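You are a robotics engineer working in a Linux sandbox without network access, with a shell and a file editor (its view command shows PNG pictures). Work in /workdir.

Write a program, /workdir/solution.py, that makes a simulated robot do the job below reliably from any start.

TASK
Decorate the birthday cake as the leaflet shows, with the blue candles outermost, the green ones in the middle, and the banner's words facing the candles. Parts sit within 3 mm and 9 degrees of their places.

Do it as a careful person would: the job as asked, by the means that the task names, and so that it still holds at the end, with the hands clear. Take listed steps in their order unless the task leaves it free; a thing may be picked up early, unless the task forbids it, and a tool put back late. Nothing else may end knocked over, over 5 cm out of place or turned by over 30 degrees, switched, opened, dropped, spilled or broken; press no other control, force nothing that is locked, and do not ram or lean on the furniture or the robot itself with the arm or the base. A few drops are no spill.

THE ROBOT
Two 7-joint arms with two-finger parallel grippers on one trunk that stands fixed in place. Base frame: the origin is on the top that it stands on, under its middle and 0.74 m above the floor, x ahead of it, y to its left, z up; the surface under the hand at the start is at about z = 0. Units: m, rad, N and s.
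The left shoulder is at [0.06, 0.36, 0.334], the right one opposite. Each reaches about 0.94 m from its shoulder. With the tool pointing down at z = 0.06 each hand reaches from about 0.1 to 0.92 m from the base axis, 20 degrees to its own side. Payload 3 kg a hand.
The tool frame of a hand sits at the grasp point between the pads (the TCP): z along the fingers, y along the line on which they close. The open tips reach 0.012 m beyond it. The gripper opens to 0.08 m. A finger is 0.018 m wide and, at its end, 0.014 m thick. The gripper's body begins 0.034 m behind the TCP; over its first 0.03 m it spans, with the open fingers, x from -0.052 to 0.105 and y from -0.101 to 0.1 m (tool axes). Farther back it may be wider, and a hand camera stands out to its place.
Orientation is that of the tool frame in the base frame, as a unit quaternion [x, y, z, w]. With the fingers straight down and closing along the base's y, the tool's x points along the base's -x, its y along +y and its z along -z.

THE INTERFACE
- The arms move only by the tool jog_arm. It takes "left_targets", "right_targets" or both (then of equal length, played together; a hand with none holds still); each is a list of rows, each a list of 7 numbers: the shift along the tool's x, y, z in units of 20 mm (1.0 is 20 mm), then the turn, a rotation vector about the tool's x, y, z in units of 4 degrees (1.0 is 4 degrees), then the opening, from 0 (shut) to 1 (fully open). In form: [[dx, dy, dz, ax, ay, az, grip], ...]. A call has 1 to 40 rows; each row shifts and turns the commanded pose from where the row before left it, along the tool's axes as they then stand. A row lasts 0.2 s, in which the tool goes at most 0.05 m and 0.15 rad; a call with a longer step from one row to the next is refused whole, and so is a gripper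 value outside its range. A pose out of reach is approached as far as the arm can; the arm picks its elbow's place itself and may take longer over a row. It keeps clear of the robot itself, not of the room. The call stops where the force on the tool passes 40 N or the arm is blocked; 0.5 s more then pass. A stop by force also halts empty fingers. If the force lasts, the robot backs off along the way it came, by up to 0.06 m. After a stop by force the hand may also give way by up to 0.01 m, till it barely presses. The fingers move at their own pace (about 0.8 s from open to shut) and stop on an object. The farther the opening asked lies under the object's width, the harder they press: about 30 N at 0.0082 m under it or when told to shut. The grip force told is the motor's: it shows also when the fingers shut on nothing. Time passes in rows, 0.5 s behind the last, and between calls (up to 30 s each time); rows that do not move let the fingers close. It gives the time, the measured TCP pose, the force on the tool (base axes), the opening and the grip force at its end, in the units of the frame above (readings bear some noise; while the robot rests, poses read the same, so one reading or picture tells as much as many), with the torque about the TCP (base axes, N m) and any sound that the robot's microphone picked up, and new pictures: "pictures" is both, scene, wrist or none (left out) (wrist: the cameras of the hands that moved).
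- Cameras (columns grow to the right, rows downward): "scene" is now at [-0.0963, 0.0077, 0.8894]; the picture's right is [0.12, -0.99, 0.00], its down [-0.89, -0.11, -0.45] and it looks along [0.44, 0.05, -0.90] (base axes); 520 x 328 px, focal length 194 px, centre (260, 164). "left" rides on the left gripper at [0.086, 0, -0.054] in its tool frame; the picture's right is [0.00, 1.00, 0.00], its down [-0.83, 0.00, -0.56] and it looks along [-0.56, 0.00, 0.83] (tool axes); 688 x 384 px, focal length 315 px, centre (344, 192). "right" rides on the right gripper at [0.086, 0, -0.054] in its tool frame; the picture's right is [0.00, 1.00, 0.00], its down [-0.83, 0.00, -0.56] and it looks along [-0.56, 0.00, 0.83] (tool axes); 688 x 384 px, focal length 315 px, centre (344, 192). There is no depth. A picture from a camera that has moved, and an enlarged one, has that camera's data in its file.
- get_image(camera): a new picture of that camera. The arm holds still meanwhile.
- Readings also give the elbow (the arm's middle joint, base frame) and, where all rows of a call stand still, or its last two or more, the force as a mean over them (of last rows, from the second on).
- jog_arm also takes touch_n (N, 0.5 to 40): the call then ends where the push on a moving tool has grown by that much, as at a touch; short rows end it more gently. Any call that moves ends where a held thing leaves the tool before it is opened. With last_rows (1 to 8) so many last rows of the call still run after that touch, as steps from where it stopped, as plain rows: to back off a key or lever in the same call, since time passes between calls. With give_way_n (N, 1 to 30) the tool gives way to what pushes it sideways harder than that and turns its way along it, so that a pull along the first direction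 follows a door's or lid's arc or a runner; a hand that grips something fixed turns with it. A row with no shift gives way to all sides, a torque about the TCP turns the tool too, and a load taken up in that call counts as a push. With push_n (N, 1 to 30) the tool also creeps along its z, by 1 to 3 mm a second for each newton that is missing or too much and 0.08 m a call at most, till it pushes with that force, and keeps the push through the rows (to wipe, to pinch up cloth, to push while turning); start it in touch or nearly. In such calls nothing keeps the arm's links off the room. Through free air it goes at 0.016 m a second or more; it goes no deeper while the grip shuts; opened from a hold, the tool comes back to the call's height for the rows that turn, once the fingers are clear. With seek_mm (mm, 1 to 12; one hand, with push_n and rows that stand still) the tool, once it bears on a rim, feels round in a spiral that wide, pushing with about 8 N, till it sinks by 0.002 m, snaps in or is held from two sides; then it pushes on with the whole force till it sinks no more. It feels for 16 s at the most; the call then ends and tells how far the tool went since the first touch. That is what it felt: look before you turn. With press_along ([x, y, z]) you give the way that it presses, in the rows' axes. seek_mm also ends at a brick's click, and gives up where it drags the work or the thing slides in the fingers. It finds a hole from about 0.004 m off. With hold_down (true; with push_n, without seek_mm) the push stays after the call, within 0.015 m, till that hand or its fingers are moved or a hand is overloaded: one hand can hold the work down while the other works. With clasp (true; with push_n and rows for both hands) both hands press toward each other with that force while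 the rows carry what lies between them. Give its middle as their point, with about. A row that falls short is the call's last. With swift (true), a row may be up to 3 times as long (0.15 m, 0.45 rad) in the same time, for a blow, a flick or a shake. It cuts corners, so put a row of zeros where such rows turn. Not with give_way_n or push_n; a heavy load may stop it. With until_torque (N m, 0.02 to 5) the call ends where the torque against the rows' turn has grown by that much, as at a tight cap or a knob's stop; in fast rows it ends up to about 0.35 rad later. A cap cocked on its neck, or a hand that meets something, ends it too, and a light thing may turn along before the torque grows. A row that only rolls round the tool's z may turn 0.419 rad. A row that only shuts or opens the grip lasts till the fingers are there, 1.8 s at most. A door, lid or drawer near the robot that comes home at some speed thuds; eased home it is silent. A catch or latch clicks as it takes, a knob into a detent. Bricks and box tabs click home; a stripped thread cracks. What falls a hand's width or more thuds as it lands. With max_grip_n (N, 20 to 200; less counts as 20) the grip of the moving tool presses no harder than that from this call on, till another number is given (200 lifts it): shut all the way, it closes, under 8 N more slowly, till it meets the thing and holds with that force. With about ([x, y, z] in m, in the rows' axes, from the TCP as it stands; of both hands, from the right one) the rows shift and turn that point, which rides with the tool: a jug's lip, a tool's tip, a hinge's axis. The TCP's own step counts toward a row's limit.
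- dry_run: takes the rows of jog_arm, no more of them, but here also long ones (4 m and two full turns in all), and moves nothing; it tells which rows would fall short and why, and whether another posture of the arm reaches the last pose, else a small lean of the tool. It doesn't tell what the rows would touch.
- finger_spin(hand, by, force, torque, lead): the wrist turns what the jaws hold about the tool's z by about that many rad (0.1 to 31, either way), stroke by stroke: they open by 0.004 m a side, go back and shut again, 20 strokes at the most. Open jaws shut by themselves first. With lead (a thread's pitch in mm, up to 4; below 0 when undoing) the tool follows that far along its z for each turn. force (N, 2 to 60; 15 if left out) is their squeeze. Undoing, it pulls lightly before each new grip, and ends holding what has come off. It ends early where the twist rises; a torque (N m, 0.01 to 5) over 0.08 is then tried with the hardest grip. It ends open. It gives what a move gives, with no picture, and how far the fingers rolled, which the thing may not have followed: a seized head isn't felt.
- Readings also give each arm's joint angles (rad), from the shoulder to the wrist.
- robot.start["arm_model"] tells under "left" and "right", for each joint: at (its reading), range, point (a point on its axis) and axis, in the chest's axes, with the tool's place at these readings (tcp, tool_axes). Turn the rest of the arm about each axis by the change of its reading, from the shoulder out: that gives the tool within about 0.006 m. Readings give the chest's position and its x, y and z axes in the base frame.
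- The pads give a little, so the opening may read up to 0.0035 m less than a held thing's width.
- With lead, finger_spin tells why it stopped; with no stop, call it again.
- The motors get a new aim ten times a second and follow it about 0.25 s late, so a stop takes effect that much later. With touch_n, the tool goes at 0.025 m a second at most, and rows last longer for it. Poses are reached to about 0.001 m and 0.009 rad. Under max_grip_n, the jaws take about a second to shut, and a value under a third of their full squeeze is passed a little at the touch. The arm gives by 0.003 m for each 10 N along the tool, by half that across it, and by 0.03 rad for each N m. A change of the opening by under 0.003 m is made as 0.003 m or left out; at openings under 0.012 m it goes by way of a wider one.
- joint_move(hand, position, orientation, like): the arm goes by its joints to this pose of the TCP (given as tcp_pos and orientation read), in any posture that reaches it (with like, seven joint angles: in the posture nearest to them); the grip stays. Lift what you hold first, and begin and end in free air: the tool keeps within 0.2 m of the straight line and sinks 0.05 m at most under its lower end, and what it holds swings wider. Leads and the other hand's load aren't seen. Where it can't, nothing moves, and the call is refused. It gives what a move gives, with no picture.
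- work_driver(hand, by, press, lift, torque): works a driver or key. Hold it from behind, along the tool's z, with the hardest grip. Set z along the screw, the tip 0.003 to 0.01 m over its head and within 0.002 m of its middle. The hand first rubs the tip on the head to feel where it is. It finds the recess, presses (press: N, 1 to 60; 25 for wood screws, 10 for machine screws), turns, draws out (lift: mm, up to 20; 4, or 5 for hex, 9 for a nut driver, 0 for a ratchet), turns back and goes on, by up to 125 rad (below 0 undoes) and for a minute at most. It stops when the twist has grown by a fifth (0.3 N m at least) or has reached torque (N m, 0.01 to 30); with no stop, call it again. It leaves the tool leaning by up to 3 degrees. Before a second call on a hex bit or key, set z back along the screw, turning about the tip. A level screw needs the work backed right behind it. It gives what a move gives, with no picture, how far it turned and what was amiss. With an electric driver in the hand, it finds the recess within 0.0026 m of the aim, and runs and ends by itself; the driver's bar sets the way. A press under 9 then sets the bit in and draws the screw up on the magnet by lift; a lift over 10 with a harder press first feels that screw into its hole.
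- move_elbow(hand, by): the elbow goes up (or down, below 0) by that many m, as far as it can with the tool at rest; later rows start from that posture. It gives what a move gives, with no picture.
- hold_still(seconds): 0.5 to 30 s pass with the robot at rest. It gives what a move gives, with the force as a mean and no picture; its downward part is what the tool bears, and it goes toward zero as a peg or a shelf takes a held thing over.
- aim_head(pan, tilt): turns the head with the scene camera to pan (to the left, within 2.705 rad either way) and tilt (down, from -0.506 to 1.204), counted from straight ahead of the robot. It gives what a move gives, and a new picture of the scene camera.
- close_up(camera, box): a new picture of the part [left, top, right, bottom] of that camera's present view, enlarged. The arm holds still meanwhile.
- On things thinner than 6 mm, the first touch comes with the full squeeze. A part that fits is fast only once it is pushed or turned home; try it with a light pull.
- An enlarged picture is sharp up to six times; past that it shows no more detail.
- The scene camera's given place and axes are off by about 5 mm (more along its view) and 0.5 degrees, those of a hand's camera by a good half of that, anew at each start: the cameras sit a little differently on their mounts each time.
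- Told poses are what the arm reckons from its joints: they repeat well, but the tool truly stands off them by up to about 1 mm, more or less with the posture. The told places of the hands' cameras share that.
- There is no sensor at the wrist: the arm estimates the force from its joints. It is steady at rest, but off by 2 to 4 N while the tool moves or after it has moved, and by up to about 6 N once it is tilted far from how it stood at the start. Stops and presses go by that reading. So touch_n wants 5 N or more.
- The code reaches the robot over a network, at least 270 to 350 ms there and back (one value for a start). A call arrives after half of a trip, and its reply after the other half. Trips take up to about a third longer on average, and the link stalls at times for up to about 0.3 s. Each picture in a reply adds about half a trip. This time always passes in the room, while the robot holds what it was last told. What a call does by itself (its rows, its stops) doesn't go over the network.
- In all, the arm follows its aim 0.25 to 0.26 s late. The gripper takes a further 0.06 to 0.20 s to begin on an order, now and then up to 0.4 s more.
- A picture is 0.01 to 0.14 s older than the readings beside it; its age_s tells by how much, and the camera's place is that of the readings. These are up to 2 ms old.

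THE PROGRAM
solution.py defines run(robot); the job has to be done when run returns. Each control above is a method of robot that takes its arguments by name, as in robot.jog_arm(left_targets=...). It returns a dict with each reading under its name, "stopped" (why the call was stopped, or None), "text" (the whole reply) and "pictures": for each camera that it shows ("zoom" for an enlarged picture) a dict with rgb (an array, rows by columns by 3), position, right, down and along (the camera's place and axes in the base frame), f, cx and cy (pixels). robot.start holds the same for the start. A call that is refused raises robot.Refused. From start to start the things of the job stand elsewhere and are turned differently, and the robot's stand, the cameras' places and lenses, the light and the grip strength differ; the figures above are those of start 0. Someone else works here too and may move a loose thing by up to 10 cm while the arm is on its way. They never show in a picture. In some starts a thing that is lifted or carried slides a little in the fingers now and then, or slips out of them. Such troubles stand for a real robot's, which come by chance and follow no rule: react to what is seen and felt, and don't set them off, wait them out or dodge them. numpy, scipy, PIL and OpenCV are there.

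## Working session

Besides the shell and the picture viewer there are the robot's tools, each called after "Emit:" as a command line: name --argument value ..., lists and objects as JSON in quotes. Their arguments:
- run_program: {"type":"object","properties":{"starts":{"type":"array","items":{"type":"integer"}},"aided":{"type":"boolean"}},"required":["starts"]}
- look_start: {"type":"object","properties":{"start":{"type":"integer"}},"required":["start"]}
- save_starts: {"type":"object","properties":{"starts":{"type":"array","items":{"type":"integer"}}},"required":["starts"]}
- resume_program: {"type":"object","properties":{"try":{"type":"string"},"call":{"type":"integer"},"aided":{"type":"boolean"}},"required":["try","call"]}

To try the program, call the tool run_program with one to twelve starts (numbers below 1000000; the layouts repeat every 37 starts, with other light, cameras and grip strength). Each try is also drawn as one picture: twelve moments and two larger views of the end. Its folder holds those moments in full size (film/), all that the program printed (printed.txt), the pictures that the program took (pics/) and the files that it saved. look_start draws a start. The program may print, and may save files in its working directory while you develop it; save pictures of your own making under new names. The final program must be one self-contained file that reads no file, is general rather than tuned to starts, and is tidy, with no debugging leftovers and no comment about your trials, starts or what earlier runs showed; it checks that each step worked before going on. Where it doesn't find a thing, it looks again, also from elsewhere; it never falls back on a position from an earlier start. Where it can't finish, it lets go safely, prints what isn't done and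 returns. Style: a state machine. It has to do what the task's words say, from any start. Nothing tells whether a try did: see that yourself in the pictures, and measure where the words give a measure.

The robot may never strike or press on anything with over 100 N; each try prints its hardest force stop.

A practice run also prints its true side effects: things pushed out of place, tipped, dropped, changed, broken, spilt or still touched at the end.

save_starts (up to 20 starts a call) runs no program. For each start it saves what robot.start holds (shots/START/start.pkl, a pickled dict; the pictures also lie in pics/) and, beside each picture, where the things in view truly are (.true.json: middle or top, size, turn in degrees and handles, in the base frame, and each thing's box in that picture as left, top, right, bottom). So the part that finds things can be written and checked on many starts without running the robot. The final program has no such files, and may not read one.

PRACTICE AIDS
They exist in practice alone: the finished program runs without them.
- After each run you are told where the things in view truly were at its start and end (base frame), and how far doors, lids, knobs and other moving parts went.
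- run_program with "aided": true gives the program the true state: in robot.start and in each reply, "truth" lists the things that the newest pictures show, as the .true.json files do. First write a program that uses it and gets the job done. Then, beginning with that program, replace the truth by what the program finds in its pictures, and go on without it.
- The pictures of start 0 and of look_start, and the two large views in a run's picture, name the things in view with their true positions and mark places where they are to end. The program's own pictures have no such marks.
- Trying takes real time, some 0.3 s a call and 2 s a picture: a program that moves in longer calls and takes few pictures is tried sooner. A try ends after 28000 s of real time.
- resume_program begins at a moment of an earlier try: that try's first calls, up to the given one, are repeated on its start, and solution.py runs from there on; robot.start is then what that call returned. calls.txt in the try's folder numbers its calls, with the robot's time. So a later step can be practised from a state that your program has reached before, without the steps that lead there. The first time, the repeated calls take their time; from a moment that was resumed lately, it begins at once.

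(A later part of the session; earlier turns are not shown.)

View /workdir/v/a.png

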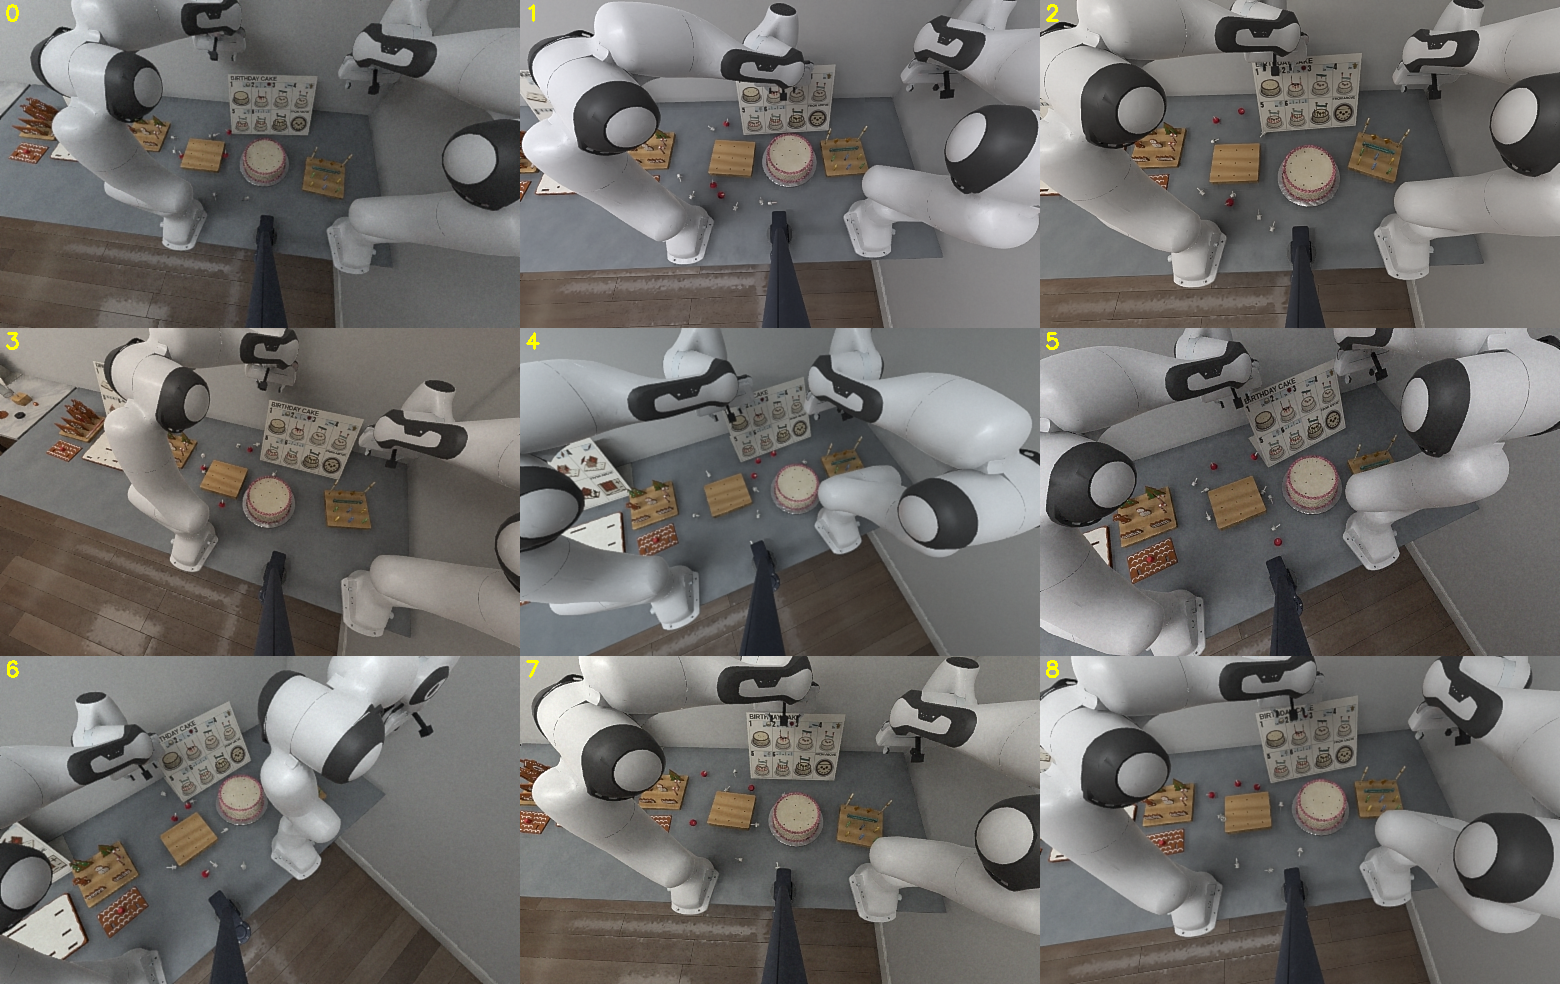

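View /workdir/v/b.png

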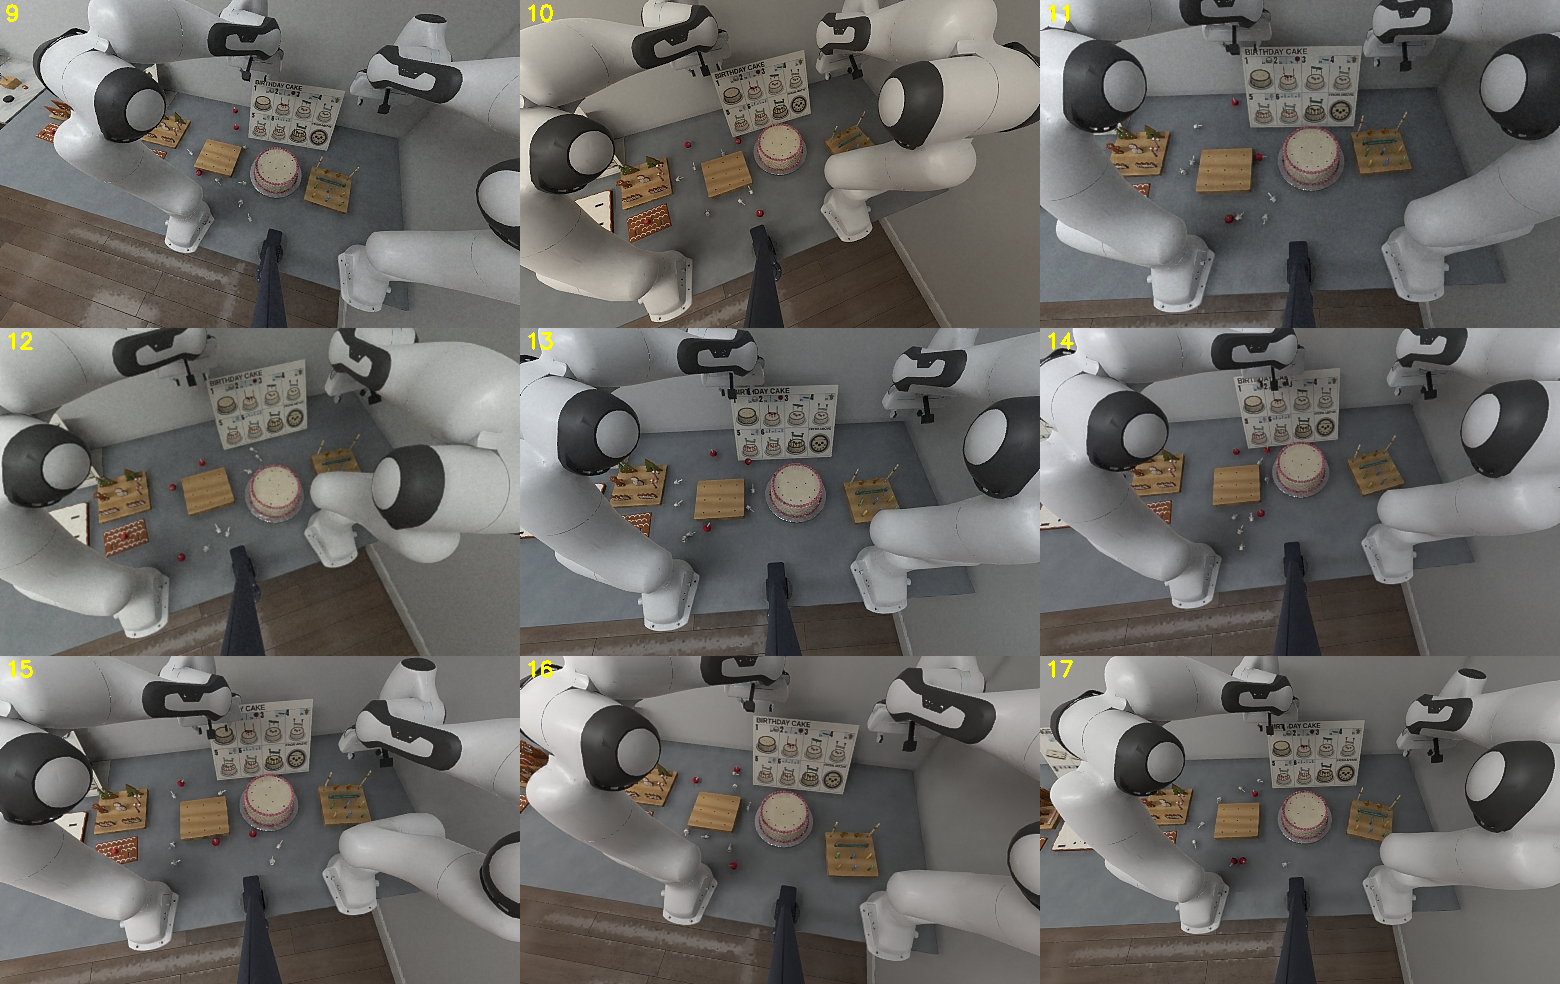

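```bash
mkdir -p /workdir/dev; cd /workdir; cat > dev/probe_lib.py <<'E'
import numpy as np, cv2, pickle, json
from scipy.spatial.transform import Rotation as Rot
def Rq(q): return Rot.from_quat(q).as_matrix()
DOWN=np.diag([-1.,1,-1])
def Rz(a): return Rot.from_euler('z',a,degrees=True).as_matrix()
def Ry(a): return Rot.from_euler('y',a,degrees=True).as_matrix()
def Rx(a): return Rot.from_euler('x',a,degrees=True).as_matrix()
class P:
    def __init__(s,robot):
        s.r=robot; s.last=robot.start; s.grip={'left':1.,'right':1.}; s.n=0
    def pose(s,h): return np.array(s.last[h+'_tcp_pos']),Rq(s.last[h+'_orientation'])
    def rows(s,p0,R0,p1,R1,g,v=0.045,w=0.14):
        rv=Rot.from_matrix(R0.T@R1).as_rotvec()
        n=max(1,int(np.ceil(np.linalg.norm(p1-p0)/v)),int(np.ceil(np.linalg.norm(rv)/w)))
        out=[];R=R0
        for i in range(n):
            d=R.T@(p1-p0)/n
            out.append([*(d/0.02),*(np.degrees(rv/n)/4),g])
            R=R@Rot.from_rotvec(rv/n).as_matrix()
        return [[float(x) for x in r] for r in out]
    def go(s,h,p,R=None,g=None,v=0.045,w=0.14,**k):
        p0,R0=s.pose(h); p=np.array(p,float)
        if R is None: R=R0
        if g is not None: s.grip[h]=g
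        rows=s.rows(p0,R0,p,R,s.grip[h],v,w)
        while rows:
            s.last=s.r.jog_arm(**{h+'_targets':rows[:40]},**k); rows=rows[40:]
            if s.last['stopped']: break
        p1,R1=s.pose(h)
        print(h,'go',np.round(p,4),'err',np.round((p1-p)*1000,1),'ang',round(np.degrees(Rot.from_matrix(R1.T@R).magnitude()),2),s.last['stopped'],'F',s.last[h+'_contact_force'],'open',s.last[h+'_opening'],'t',s.last['time'],'q',s.last[h+'_joint angles'])
        return s.last
    def save(s,name,r):
        pickle.dump(r,open(name+'.pkl','wb'))
        return r
    def pic(s,c,name): return s.save(name,s.r.get_image(camera=c))
    def zoom(s,c,box,name): return s.save(name,s.r.close_up(camera=c,box=[int(b) for b in box]))
def proj(c,X):
    d=np.array(X)-c['position']; z=d@c['along']
    return np.stack([c['cx']+c['f']*(d@c['right'])/z,c['cy']+c['f']*(d@c['down'])/z],-1)
E
cat > dev/p1.py <<'E'
def run(robot):
    s=P(robot)
    print(robot.start['truth'] if 'truth' in robot.start else None)
    s.go('left',[0.40,0.30,0.35],DOWN)
    s.go('right',[0.40,-0.45,0.35],DOWN)
    r=s.zoom('scene',[216,64,316,135],'leaf')
    print(r['text']); print({k:(v.shape if k=='rgb' else v) for k,v in r['pictures']['zoom'].items()})
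    s.zoom('scene',[242,133,297,188],'cake')
    # leaflet by the left hand
    s.go('left',[0.50,-0.04,0.30],Ry(-10)@DOWN)
    s.pic('left','leafL')
    for i in range(4):
        for j in range(2):
            s.zoom('left',[60+i*140,j*170,60+i*140+170,j*170+200],f'leaf{i}{j}')
    s.go('left',[0.38,-0.055,0.25],Ry(34)@DOWN)
    s.pic('left','cakeL')
    s.zoom('left',[200,40,490,340],'cakeLz')
    s.go('left',[0.36,0.2,0.2],Ry(34)@DOWN)
    s.pic('left','roseL')
    s.go('left',[0.2,0.2,0.15],DOWN)
    s.pic('left','partsL')
    s.go('right',[0.3,-0.3,0.25],DOWN)
    s.go('right',[0.25,-0.3,0.17],DOWN)
    s.pic('right','standR')
    s.zoom('right',[200,0,490,200],'standRz')
    s.go('right',[0.36,-0.3,0.25],Ry(34)@DOWN)
    s.pic('right','standR2')
E
cat dev/probe_lib.py dev/p1.py > solution.py
```

```text
(no output)
```

Emit:
run_program --starts '[1]' --aided true

```text
start 1: the program ran to its end; ended at 28 s after 27 calls; force stops 0; side effects: none; picture: runs/003_start1/film.png
truly, at the start (base frame, m): birthday cake middle [0.323, -0.055, 0.047], turned 92.0 degrees; sugar rose middle [0.541, 0.245, 0.02], turned 155.0 degrees; sugar rose middle [0.221, 0.282, 0.02], turned -101.0 degrees; sugar rose middle [0.169, 0.238, 0.02], turned 17.0 degrees; candle holder middle [0.514, 0.323, 0.013], turned 10.0 degrees; striped banner post middle [0.398, -0.226, 0.081], turned -87.0 degrees; striped banner post middle [0.406, -0.377, 0.081], turned -87.0 degrees; birthday banner middle [0.36, -0.305, 0.038], turned -87.0 degrees; gold star middle [0.403, -0.274, 0.048], turned -87.0 degrees; gold star middle [0.406, -0.33, 0.048], turned -87.0 degrees; cake leaflet middle [0.578, -0.045, 0.133], turned -88.0 degrees; rose stand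 middle [0.342, 0.203, 0.015], turned -96.0 degrees; candle stand middle [0.334, -0.306, 0.026], turned -87.0 degrees
truly, at the end (base frame, m): birthday cake middle [0.323, -0.055, 0.047], turned 92.0 degrees; sugar rose middle [0.221, 0.282, 0.02], turned -101.0 degrees; sugar rose middle [0.169, 0.238, 0.02], turned 17.0 degrees; candle holder middle [0.143, 0.074, 0.008], turned -71.0 degrees; candle holder middle [0.514, 0.323, 0.013], turned 10.0 degrees; candle holder middle [0.129, 0.025, 0.012], turned 175.0 degrees; candle holder middle [0.254, 0.435, 0.008], turned -178.0 degrees; candle holder middle [0.176, 0.366, 0.013], turned -125.0 degrees; blue candle middle [0.314, -0.307, 0.043], turned -87.0 degrees; yellow candle middle [0.266, -0.25, 0.043], turned -87.0 degrees; green candle middle [0.273, -0.369, 0.043], turned -87.0 degrees; green candle middle [0.311, -0.247, 0.043], turned -87.0 degrees; yellow candle middle [0.318, -0.367, 0.043], turned -87.0 degrees; blue candle middle [0.269, -0.31, 0.043], turned -87.0 degrees; striped banner post middle [0.398, -0.226, 0.081], turned -87.0 degrees; striped banner post middle [0.406, -0.377, 0.081], turned -87.0 degrees
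5, 0.038], 'size': [0.134, 0.014, 0.028], 'yaw': -87.0, 'tilt': 0, 'foot_top_z': [0.024, 0.052]}, {'name': 'gold star', 'centre': [0.403, -0.274, 0.048], 'size': [0.032, 0.012, 0.038], 'yaw': -87.0, 'tilt': 0, 'foot_top_z': [0.029, 0.067]}, {'name': 'gold star', 'centre': [0.406, -0.33, 0.048], 'size': [0.032, 0.012, 0.038], 'yaw': -87.0, 'tilt': 0, 'foot_top_z': [0.029, 0.067]}, {'name': 'cake leaflet', 'centre': [0.578, -0.045, 0.133], 'size': [0.42, 0.193, 0.265], 'yaw': -88.0, 'tilt': 0, 'foot_top_z': [0.0, 0.265]}, {'name': 'rose stand', 'centre': [0.342, 0.203, 0.015], 'size': [0.19, 0.17, 0.03], 'yaw': -96.0, 'tilt': 0, 'foot_top_z': [0.0, 0.03]}, {'name': 'candle stand', 'centre': [0.334, -0.306, 0.026], 'size': [0.19, 0.18, 0.051], 'yaw': -87.0, 'tilt': 0, 'foot_top_z': [0.0, 0.051]}]
left go [0.4  0.3  0.35] err [-0.5 -0.2 -0.9] ang 0.38 None F [0.3, -0.9, -1.0] open 0.0801 t 2.4 q [0.401, -0.674, -0.204, 2.641, -0.133, 1.164, 0.293]
right go [ 0.4  -0.45  0.35] err [-1.  -0.4  0.2] ang 0.28 None F [0.0, -0.4, 0.6] open 0.0801 t 3.6 q [-0.328, -0.641, 0.063, 2.625, 0.038, 1.152, -0.295]
4.62 times; it has an f, cx and cy of its own
{'position': array([-0.0983, -0.0013,  0.8874]), 'right': array([-0.0227, -0.9997,  0.    ]), 'down': array([-0.9087,  0.0206, -0.4169]), 'along': array([ 0.4168, -0.0094, -0.909 ]), 'f': 985.6, 'cx': 232.3, 'cy': 462.0, 'age_s': 0.049, 'rgb': (328, 520, 3)}
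left go [ 0.5  -0.04  0.3 ] err [-0.4  0.   0.4] ang 0.21 None F [-0.6, 1.8, 0.0] open 0.0801 t 7.7 q [0.592, 0.112, 0.178, 2.049, -0.185, 0.869, 0.881]
left go [ 0.38  -0.055  0.25 ] err [ 0.   1.  -0.7] ang 0.5 None F [0.3, -0.8, 1.9] open 0.0801 t 14.7 q [0.534, 0.272, 0.255, 1.93, 0.342, 1.393, 0.653]
left go [0.36 0.2  0.2 ] err [ 0.1 -1.8  0. ] ang 0.45 None F [1.3, -2.5, -0.6] open 0.0801 t 18.4 q [0.305, -0.073, 0.075, 2.503, 0.23, 1.283, 0.253]
left go [0.2  0.2  0.15] err [37.   1.2 10.4] ang 7.8 None F [0.5, -1.2, 1.2] open 0.0801 t 21.4 q [-0.253, -1.288, 1.265, 3.035, 1.218, 1.456, -0.147]
right go [ 0.3  -0.3   0.25] err [0.3 0.4 0. ] ang 0.28 None F [0.2, -0.9, 0.6] open 0.0801 t 24.0 q [-0.333, -1.136, 0.677, 3.032, 0.648, 1.222, -0.258]
right go [ 0.25 -0.3   0.17] err [38.   0.5 60. ] ang 0.16 None F [1.2, -0.6, 0.5] open 0.0801 t 25.2 q [-0.667, -1.597, 1.058, 3.032, 1.063, 1.649, -0.572]
right go [ 0.36 -0.3   0.25] err [-62.3   0.4 -17.3] ang 29.53 None F [-0.3, -0.6, -1.4] open 0.0801 t 27.3 q [-0.759, -1.48, 1.056, 2.955, 1.007, 1.639, -0.6]
```

```bash
cd /workdir; ls runs/003_start1 runs/003_start1/pics; cat runs/003_start1/calls.txt | cut -c1-200
```

```text
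runs/003_start1:
cake.pkl
cakeL.pkl
cakeLz.pkl
calls.txt
film
film.png
leaf.pkl
leaf00.pkl
leaf01.pkl
leaf10.pkl
leaf11.pkl
leaf20.pkl
leaf21.pkl
leaf30.pkl
leaf31.pkl
leafL.pkl
partsL.pkl
pics
printed.txt
roseL.pkl
solution.py
standR.pkl
standR2.pkl
standRz.pkl

runs/003_start1/pics:
000_left.json
000_left.png
000_right.json
000_right.png
000_scene.json
000_scene.png
003_zoom.json
003_zoom.png
004_zoom.json
004_zoom.png
007_left.json
007_left.png
008_zoom.json
008_zoom.png
009_zoom.json
009_zoom.png
010_zoom.json
010_zoom.png
011_zoom.json
011_zoom.png
012_zoom.json
012_zoom.png
013_zoom.json
013_zoom.png
014_zoom.json
014_zoom.png
015_zoom.json
015_zoom.png
018_left.json
018_left.png
019_zoom.json
019_zoom.png
021_left.json
021_left.png
024_left.json
024_left.png
027_right.json
027_right.png
028_zoom.json
028_zoom.png
031_right.json
031_right.png
1 2.4 s jog_arm
2 3.6 s jog_arm
3 4.0 s close_up
4 4.4 s close_up
5 7.7 s jog_arm
6 8.0 s get_image
7 8.5 s close_up
8 9.0 s close_up
9 9.4 s close_up
10 9.9 s close_up
11 10.3 s close_up
12 10.9 s close_up
13 11.3 s close_up
14 11.8 s close_up
15 14.7 s jog_arm
16 15.0 s get_image
17 15.5 s close_up
18 18.4 s jog_arm
19 18.8 s get_image
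20 21.4 s jog_arm
21 21.7 s get_image
22 24.0 s jog_arm
23 25.2 s jog_arm
24 25.5 s get_image
25 26.2 s close_up
26 27.3 s jog_arm
27 27.6 s get_image
```

View /workdir/runs/003_start1/film.png

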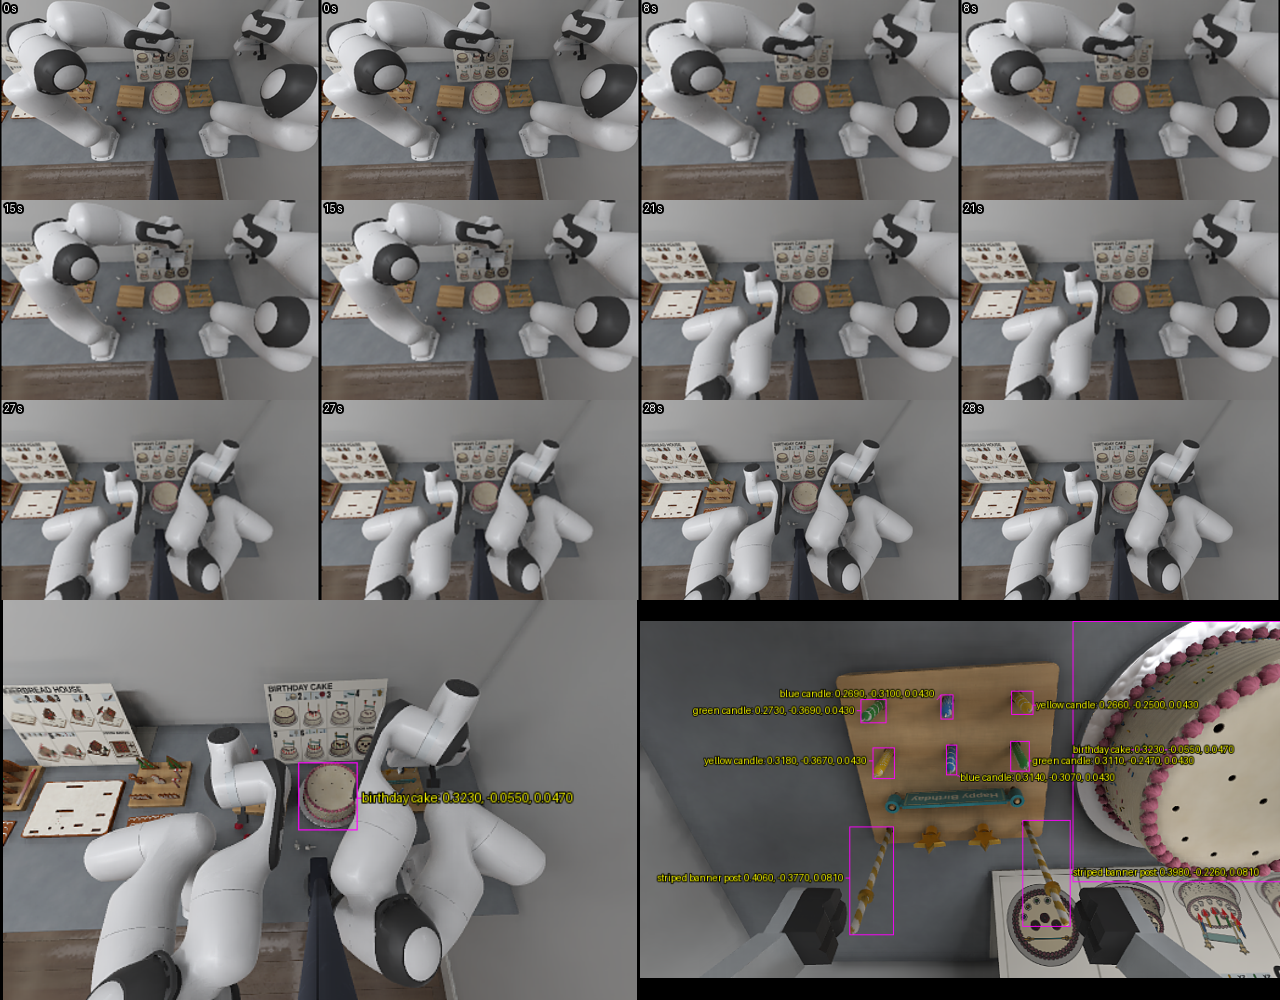

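```bash
cd /workdir; cat > dev/mont.py <<'E'
import sys,cv2,numpy as np
def mont(files,out,cols=2,scale=1.0,rot=False):
    ims=[cv2.imread(f) if isinstance(f,str) else f for f in files]
    if rot: ims=[cv2.rotate(i,cv2.ROTATE_180) for i in ims]
    ims=[cv2.resize(i,None,fx=scale,fy=scale,interpolation=cv2.INTER_CUBIC if scale>1 else cv2.INTER_AREA) for i in ims]
    h=max(i.shape[0] for i in ims);w=max(i.shape[1] for i in ims)
    rows=(len(ims)+cols-1)//cols
    o=np.zeros((h*rows,w*cols,3),np.uint8)
    for k,i in enumerate(ims): o[k//cols*h:k//cols*h+i.shape[0],k%cols*w:k%cols*w+i.shape[1]]=i
    cv2.imwrite(out,o)
if __name__=='__main__':
    mont(sys.argv[4:],sys.argv[1],int(sys.argv[2]),float(sys.argv[3]))
E
python3 - <<'E'
import sys; sys.path.insert(0,'dev')
from mont import *
p='runs/003_start1/pics/'
mont([p+'%03d_zoom.png'%i for i in (15,13,11,9)],'v/a.png',2,1,True)
mont([p+'%03d_zoom.png'%i for i in (14,12,10,8)],'v/b.png',2,1,True)
mont([p+'003_zoom.png',p+'004_zoom.png',p+'018_left.png',p+'019_zoom.png',p+'021_left.png',p+'024_left.png',p+'027_right.png',p+'028_zoom.png'],'v/c.png',2,1)
E
```

```text
(no output)
```

View /workdir/v/a.png

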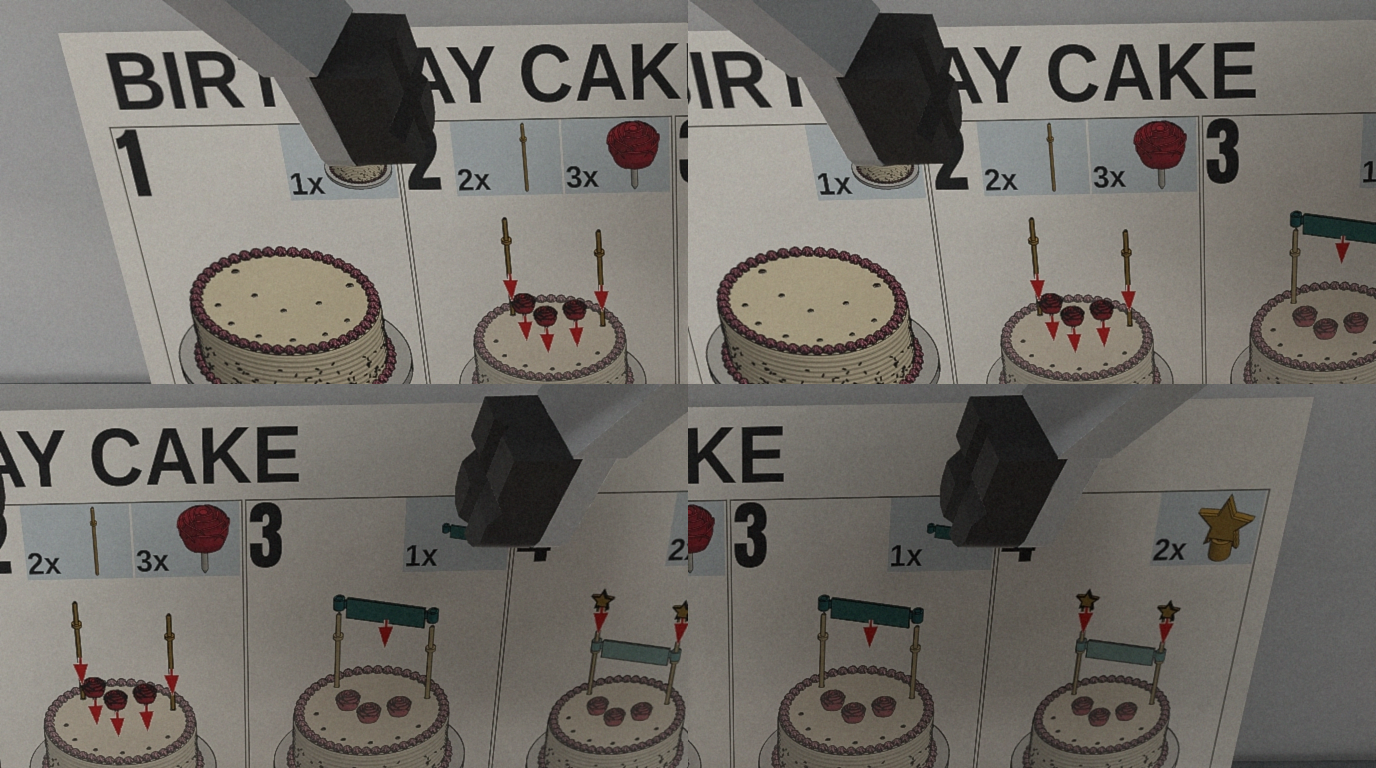

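View /workdir/v/b.png

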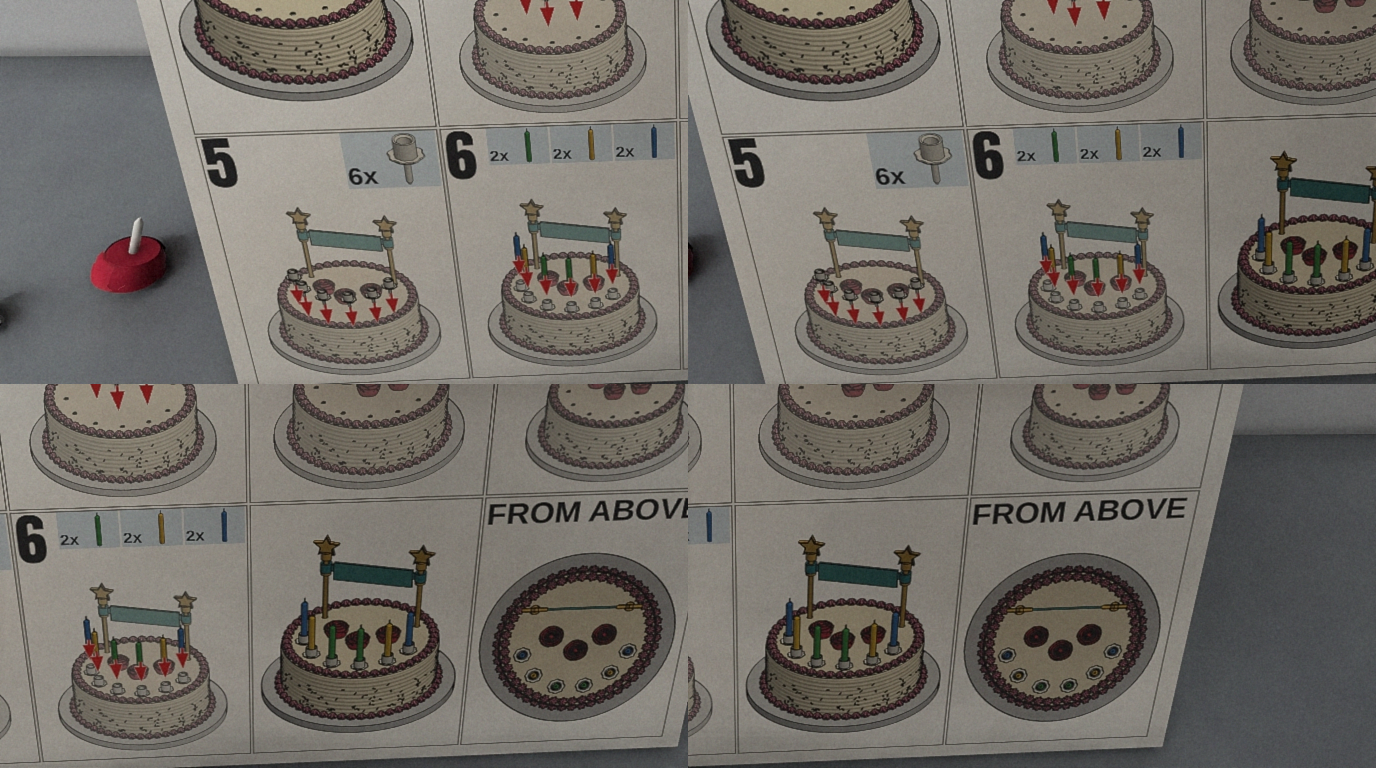

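View /workdir/v/c.png

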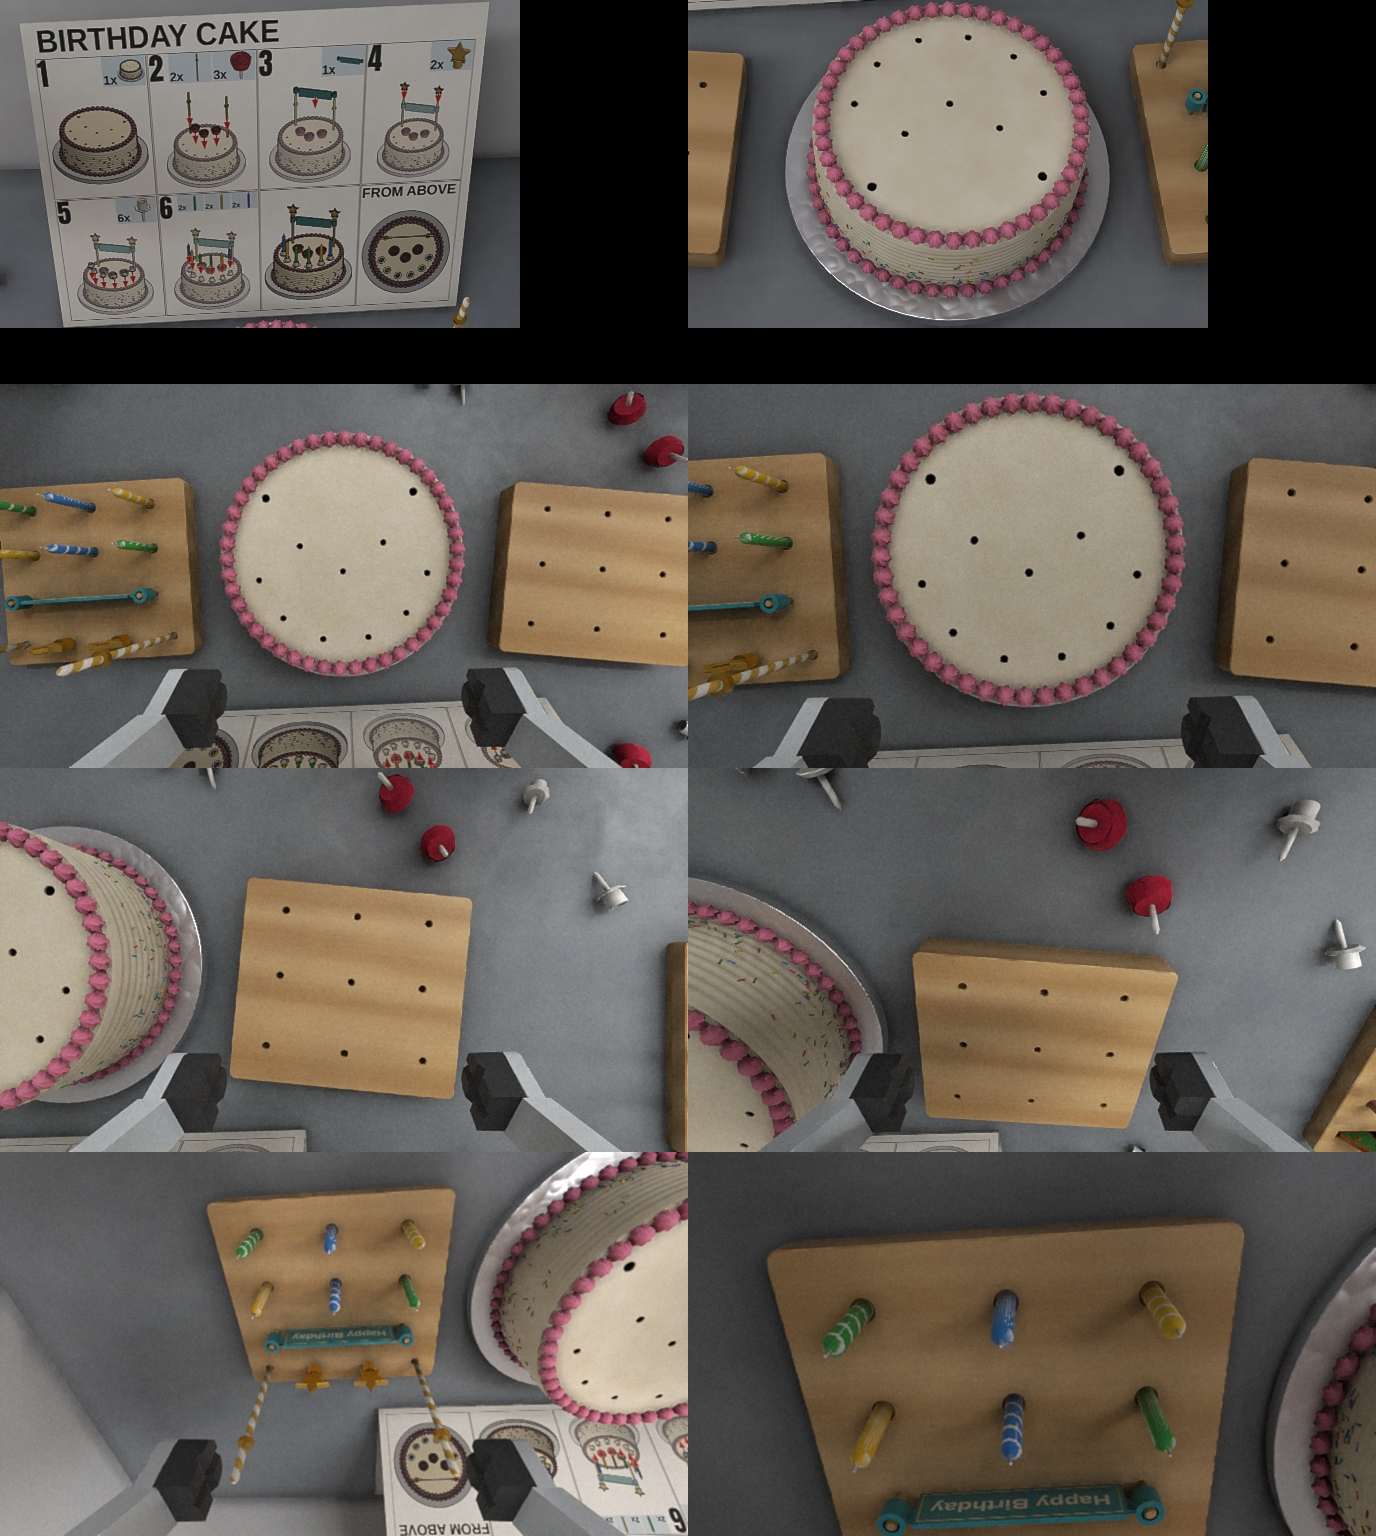

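```bash
cd /workdir; cat > dev/fk0.py <<'E'
import numpy as np,pickle,glob
from scipy.spatial.transform import Rotation as Rot
def T(a,d,al,th):
    ca,sa,c,s=np.cos(al),np.sin(al),np.cos(th),np.sin(th)
    return np.array([[c,-s,0,a],[s*ca,c*ca,-sa,-d*sa],[s*sa,c*sa,ca,d*ca],[0,0,0,1]])
DH=[(0,.333,0),(0,0,-np.pi/2),(0,.316,np.pi/2),(.0825,0,np.pi/2),(-.0825,.384,-np.pi/2),(0,0,np.pi/2),(.088,0,np.pi/2)]
def fk(h,q):
    m=-1 if h=='left' else 1
    qq=[m*q[0],q[1],m*q[2],-q[3],m*q[4],np.pi-q[5],m*q[6]]
    M=np.eye(4);M[:3,3]=[.06,-m*.36,0.001]
    for (a,d,al),t in zip(DH,qq): M=M@T(a,d,al,t)
    return M@T(0,.207,0,np.pi)
if __name__=='__main__':
  for f in sorted(glob.glob('shots/*/start.pkl'))[:5]+glob.glob('runs/003*/*L.pkl')+glob.glob('runs/003*/*R*.pkl'):
    d=pickle.load(open(f,'rb'))
    for h in('left','right'):
        if h+'_joint angles' not in d: print(d.keys()); continue
        M=fk(h,d[h+'_joint angles'])
        print(f,h,np.round((M[:3,3]-d[h+'_tcp_pos'])*1000,1),np.round(np.degrees(Rot.from_matrix(M[:3,:3].T@Rot.from_quat(d[h+'_orientation']).as_matrix()).as_rotvec()),2))
E
python3 dev/fk0.py | head -30; python3 -c "
import pickle
d=pickle.load(open('runs/003_start1/cakeL.pkl','rb'));print(d['text']);print(d.keys());print(d['truth'])"
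```

```text
shots/0/start.pkl left [-0.  -0.6 -0. ] [ 0.01 -0.06 -0.11]
shots/0/start.pkl right [ 0.4 -0.4  0. ] [ 0.06  0.05 -0.05]
shots/1/start.pkl left [ 0.1  0.4 -0.8] [-0.04 -0.11  0.  ]
shots/1/start.pkl right [0.  0.3 0.4] [-0.02  0.08 -0.04]
shots/10/start.pkl left [-0.2 -0.8  0.4] [-0.07  0.    0.  ]
shots/10/start.pkl right [-0.7 -0.9 -0.3] [ 0.   -0.02 -0.12]
shots/11/start.pkl left [-0.2 -0.  -0.5] [ 0.06 -0.04 -0.01]
shots/11/start.pkl right [0.2 0.  0.7] [ 0.    0.09 -0.06]
shots/12/start.pkl left [-0.4 -0.2  0.4] [-0.02  0.02  0.01]
shots/12/start.pkl right [-0.3 -0.1 -0.6] [ 0.03 -0.14 -0.04]
dict_keys(['stopped', 'text', 'taken', 'truth', 'pictures'])
dict_keys(['stopped', 'text', 'taken', 'truth', 'pictures'])
dict_keys(['stopped', 'text', 'taken', 'truth', 'pictures'])
dict_keys(['stopped', 'text', 'taken', 'truth', 'pictures'])
dict_keys(['stopped', 'text', 'taken', 'truth', 'pictures'])
dict_keys(['stopped', 'text', 'taken', 'truth', 'pictures'])
dict_keys(['stopped', 'text', 'taken', 'truth', 'pictures'])
dict_keys(['stopped', 'text', 'taken', 'truth', 'pictures'])
dict_keys(['stopped', 'text', 'taken', 'truth', 'pictures'])
dict_keys(['stopped', 'text', 'taken', 'truth', 'pictures'])
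dict_keys(['stopped', 'text', '1.92 times; it has an f, cx and cy of its own', 'truth', 'pictures'])
dict_keys(['stopped', 'text', '1.92 times; it has an f, cx and cy of its own', 'truth', 'pictures'])
dict_keys(['stopped', 'text', 'taken', 'truth', 'pictures'])
dict_keys(['stopped', 'text', 'taken', 'truth', 'pictures'])
taken
dict_keys(['stopped', 'text', 'taken', 'truth', 'pictures'])
[{'name': 'birthday cake', 'centre': [0.323, -0.055, 0.047], 'size': [0.25, 0.25, 0.094], 'yaw': 92.0, 'tilt': 0, 'foot_top_z': [0.0, 0.094]}, {'name': 'sugar rose', 'centre': [0.541, 0.245, 0.02], 'size': [0.029, 0.029, 0.042], 'yaw': 155.0, 'tilt': 143, 'foot_top_z': [-0.007, 0.047]}, {'name': 'sugar rose', 'centre': [0.221, 0.282, 0.02], 'size': [0.029, 0.029, 0.042], 'yaw': -101.0, 'tilt': 143, 'foot_top_z': [-0.007, 0.047]}, {'name': 'sugar rose', 'centre': [0.169, 0.238, 0.02], 'size': [0.029, 0.029, 0.042], 'yaw': 17.0, 'tilt': 143, 'foot_top_z': [-0.009, 0.049]}, {'name': 'candle holder', 'centre': [0.143, 0.074, 0.008], 'size': [0.022, 0.022, 0.037], 'yaw': -71.0, 'tilt': 68, 'foot_top_z': [-0.013, 0.028]}, {'name': 'candle holder', 'centre': [0.514, 0.323, 0.013], 'size': [0.022, 0.022, 0.037], 'yaw': 10.0, 'tilt': 111, 'foot_top_z': [-0.007, 0.033]}, {'name': 'blue candle', 'centre': [0.314, -0.307, 0.043], 'size': [0.008, 0.008, 0.074], 'yaw': -87.0, 'tilt': 0, 'foot_top_z': [0.006, 0.08]}, {'name': 'yellow candle', 'centre': [0.266, -0.25, 0.043], 'size': [0.008, 0.008, 0.074], 'yaw': -87.0, 'tilt': 0, 'foot_top_z': [0.006, 0.08]}, {'name': 'green candle', 'centre': [0.273, -0.369, 0.043], 'size': [0.008, 0.008, 0.074], 'yaw': -87.0, 'tilt': 0, 'foot_top_z': [0.006, 0.08]}, {'name': 'green candle', 'centre': [0.311, -0.247, 0.043], 'size': [0.008, 0.008, 0.074], 'yaw': -87.0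, 'tilt': 0, 'foot_top_z': [0.006, 0.08]}, {'name': 'yellow candle', 'centre': [0.318, -0.367, 0.043], 'size': [0.008, 0.008, 0.074], 'yaw': -87.0, 'tilt': 0, 'foot_top_z': [0.006, 0.08]}, {'name': 'blue candle', 'centre': [0.269, -0.31, 0.043], 'size': [0.008, 0.008, 0.074], 'yaw': -87.0, 'tilt': 0, 'foot_top_z': [0.006, 0.08]}, {'name': 'striped banner post', 'centre': [0.398, -0.226, 0.081], 'size': [0.012, 0.012, 0.15], 'yaw': -87.0, 'tilt': 2, 'foot_top_z': [0.006, 0.156]}, {'name': 'striped banner post', 'centre': [0.406, -0.377, 0.081], 'size': [0.012, 0.012, 0.15], 'yaw': -87.0, 'tilt': 2, 'foot_top_z': [0.006, 0.156]}, {'name': 'birthday banner', 'centre': [0.36, -0.305, 0.038], 'size': [0.134, 0.014, 0.028], 'yaw': -87.0, 'tilt': 0, 'foot_top_z': [0.024, 0.052]}, {'name': 'gold star', 'centre': [0.403, -0.274, 0.048], 'size': [0.032, 0.012, 0.038], 'yaw': -87.0, 'tilt': 0, 'foot_top_z': [0.029, 0.067]}]
```

```bash
cd /workdir; cat > dev/kin.py <<'E'
import numpy as np
from scipy.spatial.transform import Rotation as Rot
HANDS=('left','right')
SIDE={'left':1.0,'right':-1.0}
DH=((0,.334,0),(0,0,-1),(0,.316,1),(.0825,0,1),(-.0825,.384,-1),(0,0,1),(.088,0,1))
LIM=np.array([[-2.86234, 2.86234], [-1.72788, 1.72788], [-2.86234, 2.86234], [0.10472, 3.03687], [-2.86234, 2.86234], [-0.57596, 3.12414], [-3.64774, 2.07694]])
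def unit(v):
    v=np.asarray(v,float)
    return v/np.maximum(np.linalg.norm(v,axis=-1,keepdims=True),1e-12)
def dot(a,b): return np.sum(a*b,axis=-1)
def frames(hand,q):
    q=np.asarray(q,float); m=-SIDE[hand]
    th=q*np.array([m,1,m,-1,m,-1,m])+np.array([0,0,0,0,0,np.pi,0])
    sh=q.shape[:-1]
    x,y,z=(np.broadcast_to(e,sh+(3,)) for e in np.eye(3))
    p=np.broadcast_to(np.array([.06,.36*SIDE[hand],0]),sh+(3,))
    P=[];R=[]
    for i,(a,d,tw) in enumerate(DH):
        p=p+a*x
        if tw: y,z=tw*z,-tw*y
        p=p+d*z
        c,s=np.cos(th[...,i,None]),np.sin(th[...,i,None])
        x,y=c*x+s*y,c*y-s*x
        P.append(p);R.append(np.stack([x,y,z],-1))
    P.append(p+.207*z);R.append(np.stack([-x,-y,z],-1))
    return np.stack(P,-2),np.stack(R,-3)
def ik(hand,p,R,swivel,flip=None):
    """all broadcast; returns q (nan when out of reach)"""
    p=np.asarray(p,float); R=np.asarray(R,float); swivel=np.asarray(swivel,float)
    sh=np.broadcast_shapes(p.shape[:-1],R.shape[:-2],swivel.shape)
    S=np.array([.06,.36*SIDE[hand],.334]); zt=np.broadcast_to(R[...,2],sh+(3,))
    p7=p-.207*zt-S
    L1=np.hypot(.316,.0825);L2=np.hypot(.384,.0825)
    up=np.array([0,0,1.]); sw=np.broadcast_to(swivel,sh)[...,None]
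    x6=unit(p7-dot(p7,zt)[...,None]*zt+0.3*(-up+zt[...,2:]*zt))
    b=np.arctan2(.0825,.384)
    for it in range(25):
        W=p7-.088*x6
        D=np.linalg.norm(W,axis=-1,keepdims=True); w=W/D
        e1=unit(up-w[...,2:]*w); e=np.cos(sw)*e1+np.sin(sw)*np.cross(w,e1)
        ca=np.clip((L1**2+D**2-L2**2)/(2*L1*D),-1,1)
        E=L1*(ca*w+np.sqrt(1-ca**2)*e)
        z4=np.cross(w,e)
        f=unit(W-E); z5=np.cos(b)*f+np.sin(b)*np.cross(z4,f)*-1
        new=unit(z5-dot(z5,zt)[...,None]*zt)
        err=np.linalg.norm(new-x6,axis=-1)
        x6=unit(x6+0.75*(new-x6))
    a=np.arctan2(.0825,.316)
    u=E/L1; z3=np.cos(a)*u+np.sin(a)*np.cross(z4,u)
    x3=np.cross(z3,z4)
    # shoulder: choose the branch whose q3 is smaller
    h=np.hypot(z3[...,0],z3[...,1]); 
    q1=np.arctan2(z3[...,1],z3[...,0]); q2=np.arctan2(h,z3[...,2])
    z2=np.stack([-np.sin(q1),np.cos(q1),0*q1],-1); x2=np.cross(z2,z3)
    q3=np.arctan2(dot(x3,z2),dot(x3,x2))
    fl=np.abs(q3)>np.pi/2
    if flip is not None: fl=fl^np.asarray(flip,bool)
    wrap=lambda t:(t+np.pi)%(2*np.pi)-np.pi
    q1=np.where(fl,wrap(q1+np.pi),q1);q2=np.where(fl,-q2,q2);q3=np.where(fl,wrap(q3+np.pi),q3)
    q4=np.arctan2(dot(z5,x3),dot(z5,z3))%(2*np.pi)
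    z6=np.cross(zt,x6)
    x4=np.cross(z5,z4)
    q5=np.arctan2(dot(z6,x4),dot(z6,z4))
    q6=np.arccos(np.clip(dot(z5,zt),-1,1))
    xt=-np.broadcast_to(R[...,0],sh+(3,))
    q7=np.arctan2(dot(xt,z6),dot(xt,x6))
    m=-SIDE[hand]
    q7=wrap(m*q7+.785)-.785
    q=np.stack([m*q1,q2,m*q3,q4,m*q5,q6,q7],-1)
    bad=(err>2e-3)|(D[...,0]>L1+L2-1e-3)
    return np.where(bad[...,None],np.nan,q)
def swivel_of(hand,q):
    P,R=frames(hand,q); S=P[...,1,:]; w=unit(P[...,4,:]-S); E=P[...,3,:]-S
    e1=unit(np.array([0,0,1.])-w[...,2:]*w)
    return np.arctan2(dot(E,np.cross(w,e1)),dot(E,e1))
E
python3 - <<'E'
import sys,time; sys.path.insert(0,'dev')
from kin import *
import fk0
rng=np.random.default_rng(0)
for h in HANDS:
    q=rng.uniform([-1.2,-1,-1,1,-1.5,0.3,-3.5],[1.2,1.2,1,3,1.5,2.6,2],(2000,7))
    P,R=frames(h,q); M=fk0.fk(h,q[0]); print(np.abs(M[:3,3]-P[0,-1]).max(),np.abs(M[:3,:3]-R[0,-1]).max())
    t=time.time(); q2=ik(h,P[:,-1],R[:,-1],swivel_of(h,q)); print(time.time()-t)
    print(np.round(q[:3],3));print(np.round(q2[:3],3)); print(np.isnan(q2[:,0]).mean(),(np.abs(q-q2).max(1)<1e-2).mean())
E
```

```text
5.551115123125783e-17 2.220446049250313e-16
0.021110057830810547
[[ 0.329 -0.406 -0.918  1.033  0.94   2.399 -0.164]
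 [ 0.551  0.196  0.87   2.632 -1.492  2.272 -3.315]
 [ 0.551 -0.614  0.726  2.083 -0.601  1.272 -3.344]]
[[ 0.329 -0.406 -0.918  1.033  0.94   2.399 -0.164]
 [ 0.551  0.196  0.87   2.632 -1.492  2.272 -3.315]
 [ 0.551 -0.614  0.726  2.083 -0.601  1.272 -3.344]]
0.0 0.9965
1.1102230246251565e-16 1.1102230246251565e-16
0.021388530731201172
[[ 0.996 -0.268 -0.751  2.599  0.58   1.059  0.864]
 [-1.096  1.019  0.221  2.308  1.279  2.363  1.113]
 [ 0.88   0.674 -0.289  1.876  0.346  2.439  0.677]]
[[ 0.996 -0.268 -0.751  2.599  0.58   1.059  0.864]
 [-1.096  1.019  0.221  2.308  1.279  2.363  1.113]
 [ 0.88   0.674 -0.289  1.876  0.346  2.439  0.677]]
0.0015 0.996
```

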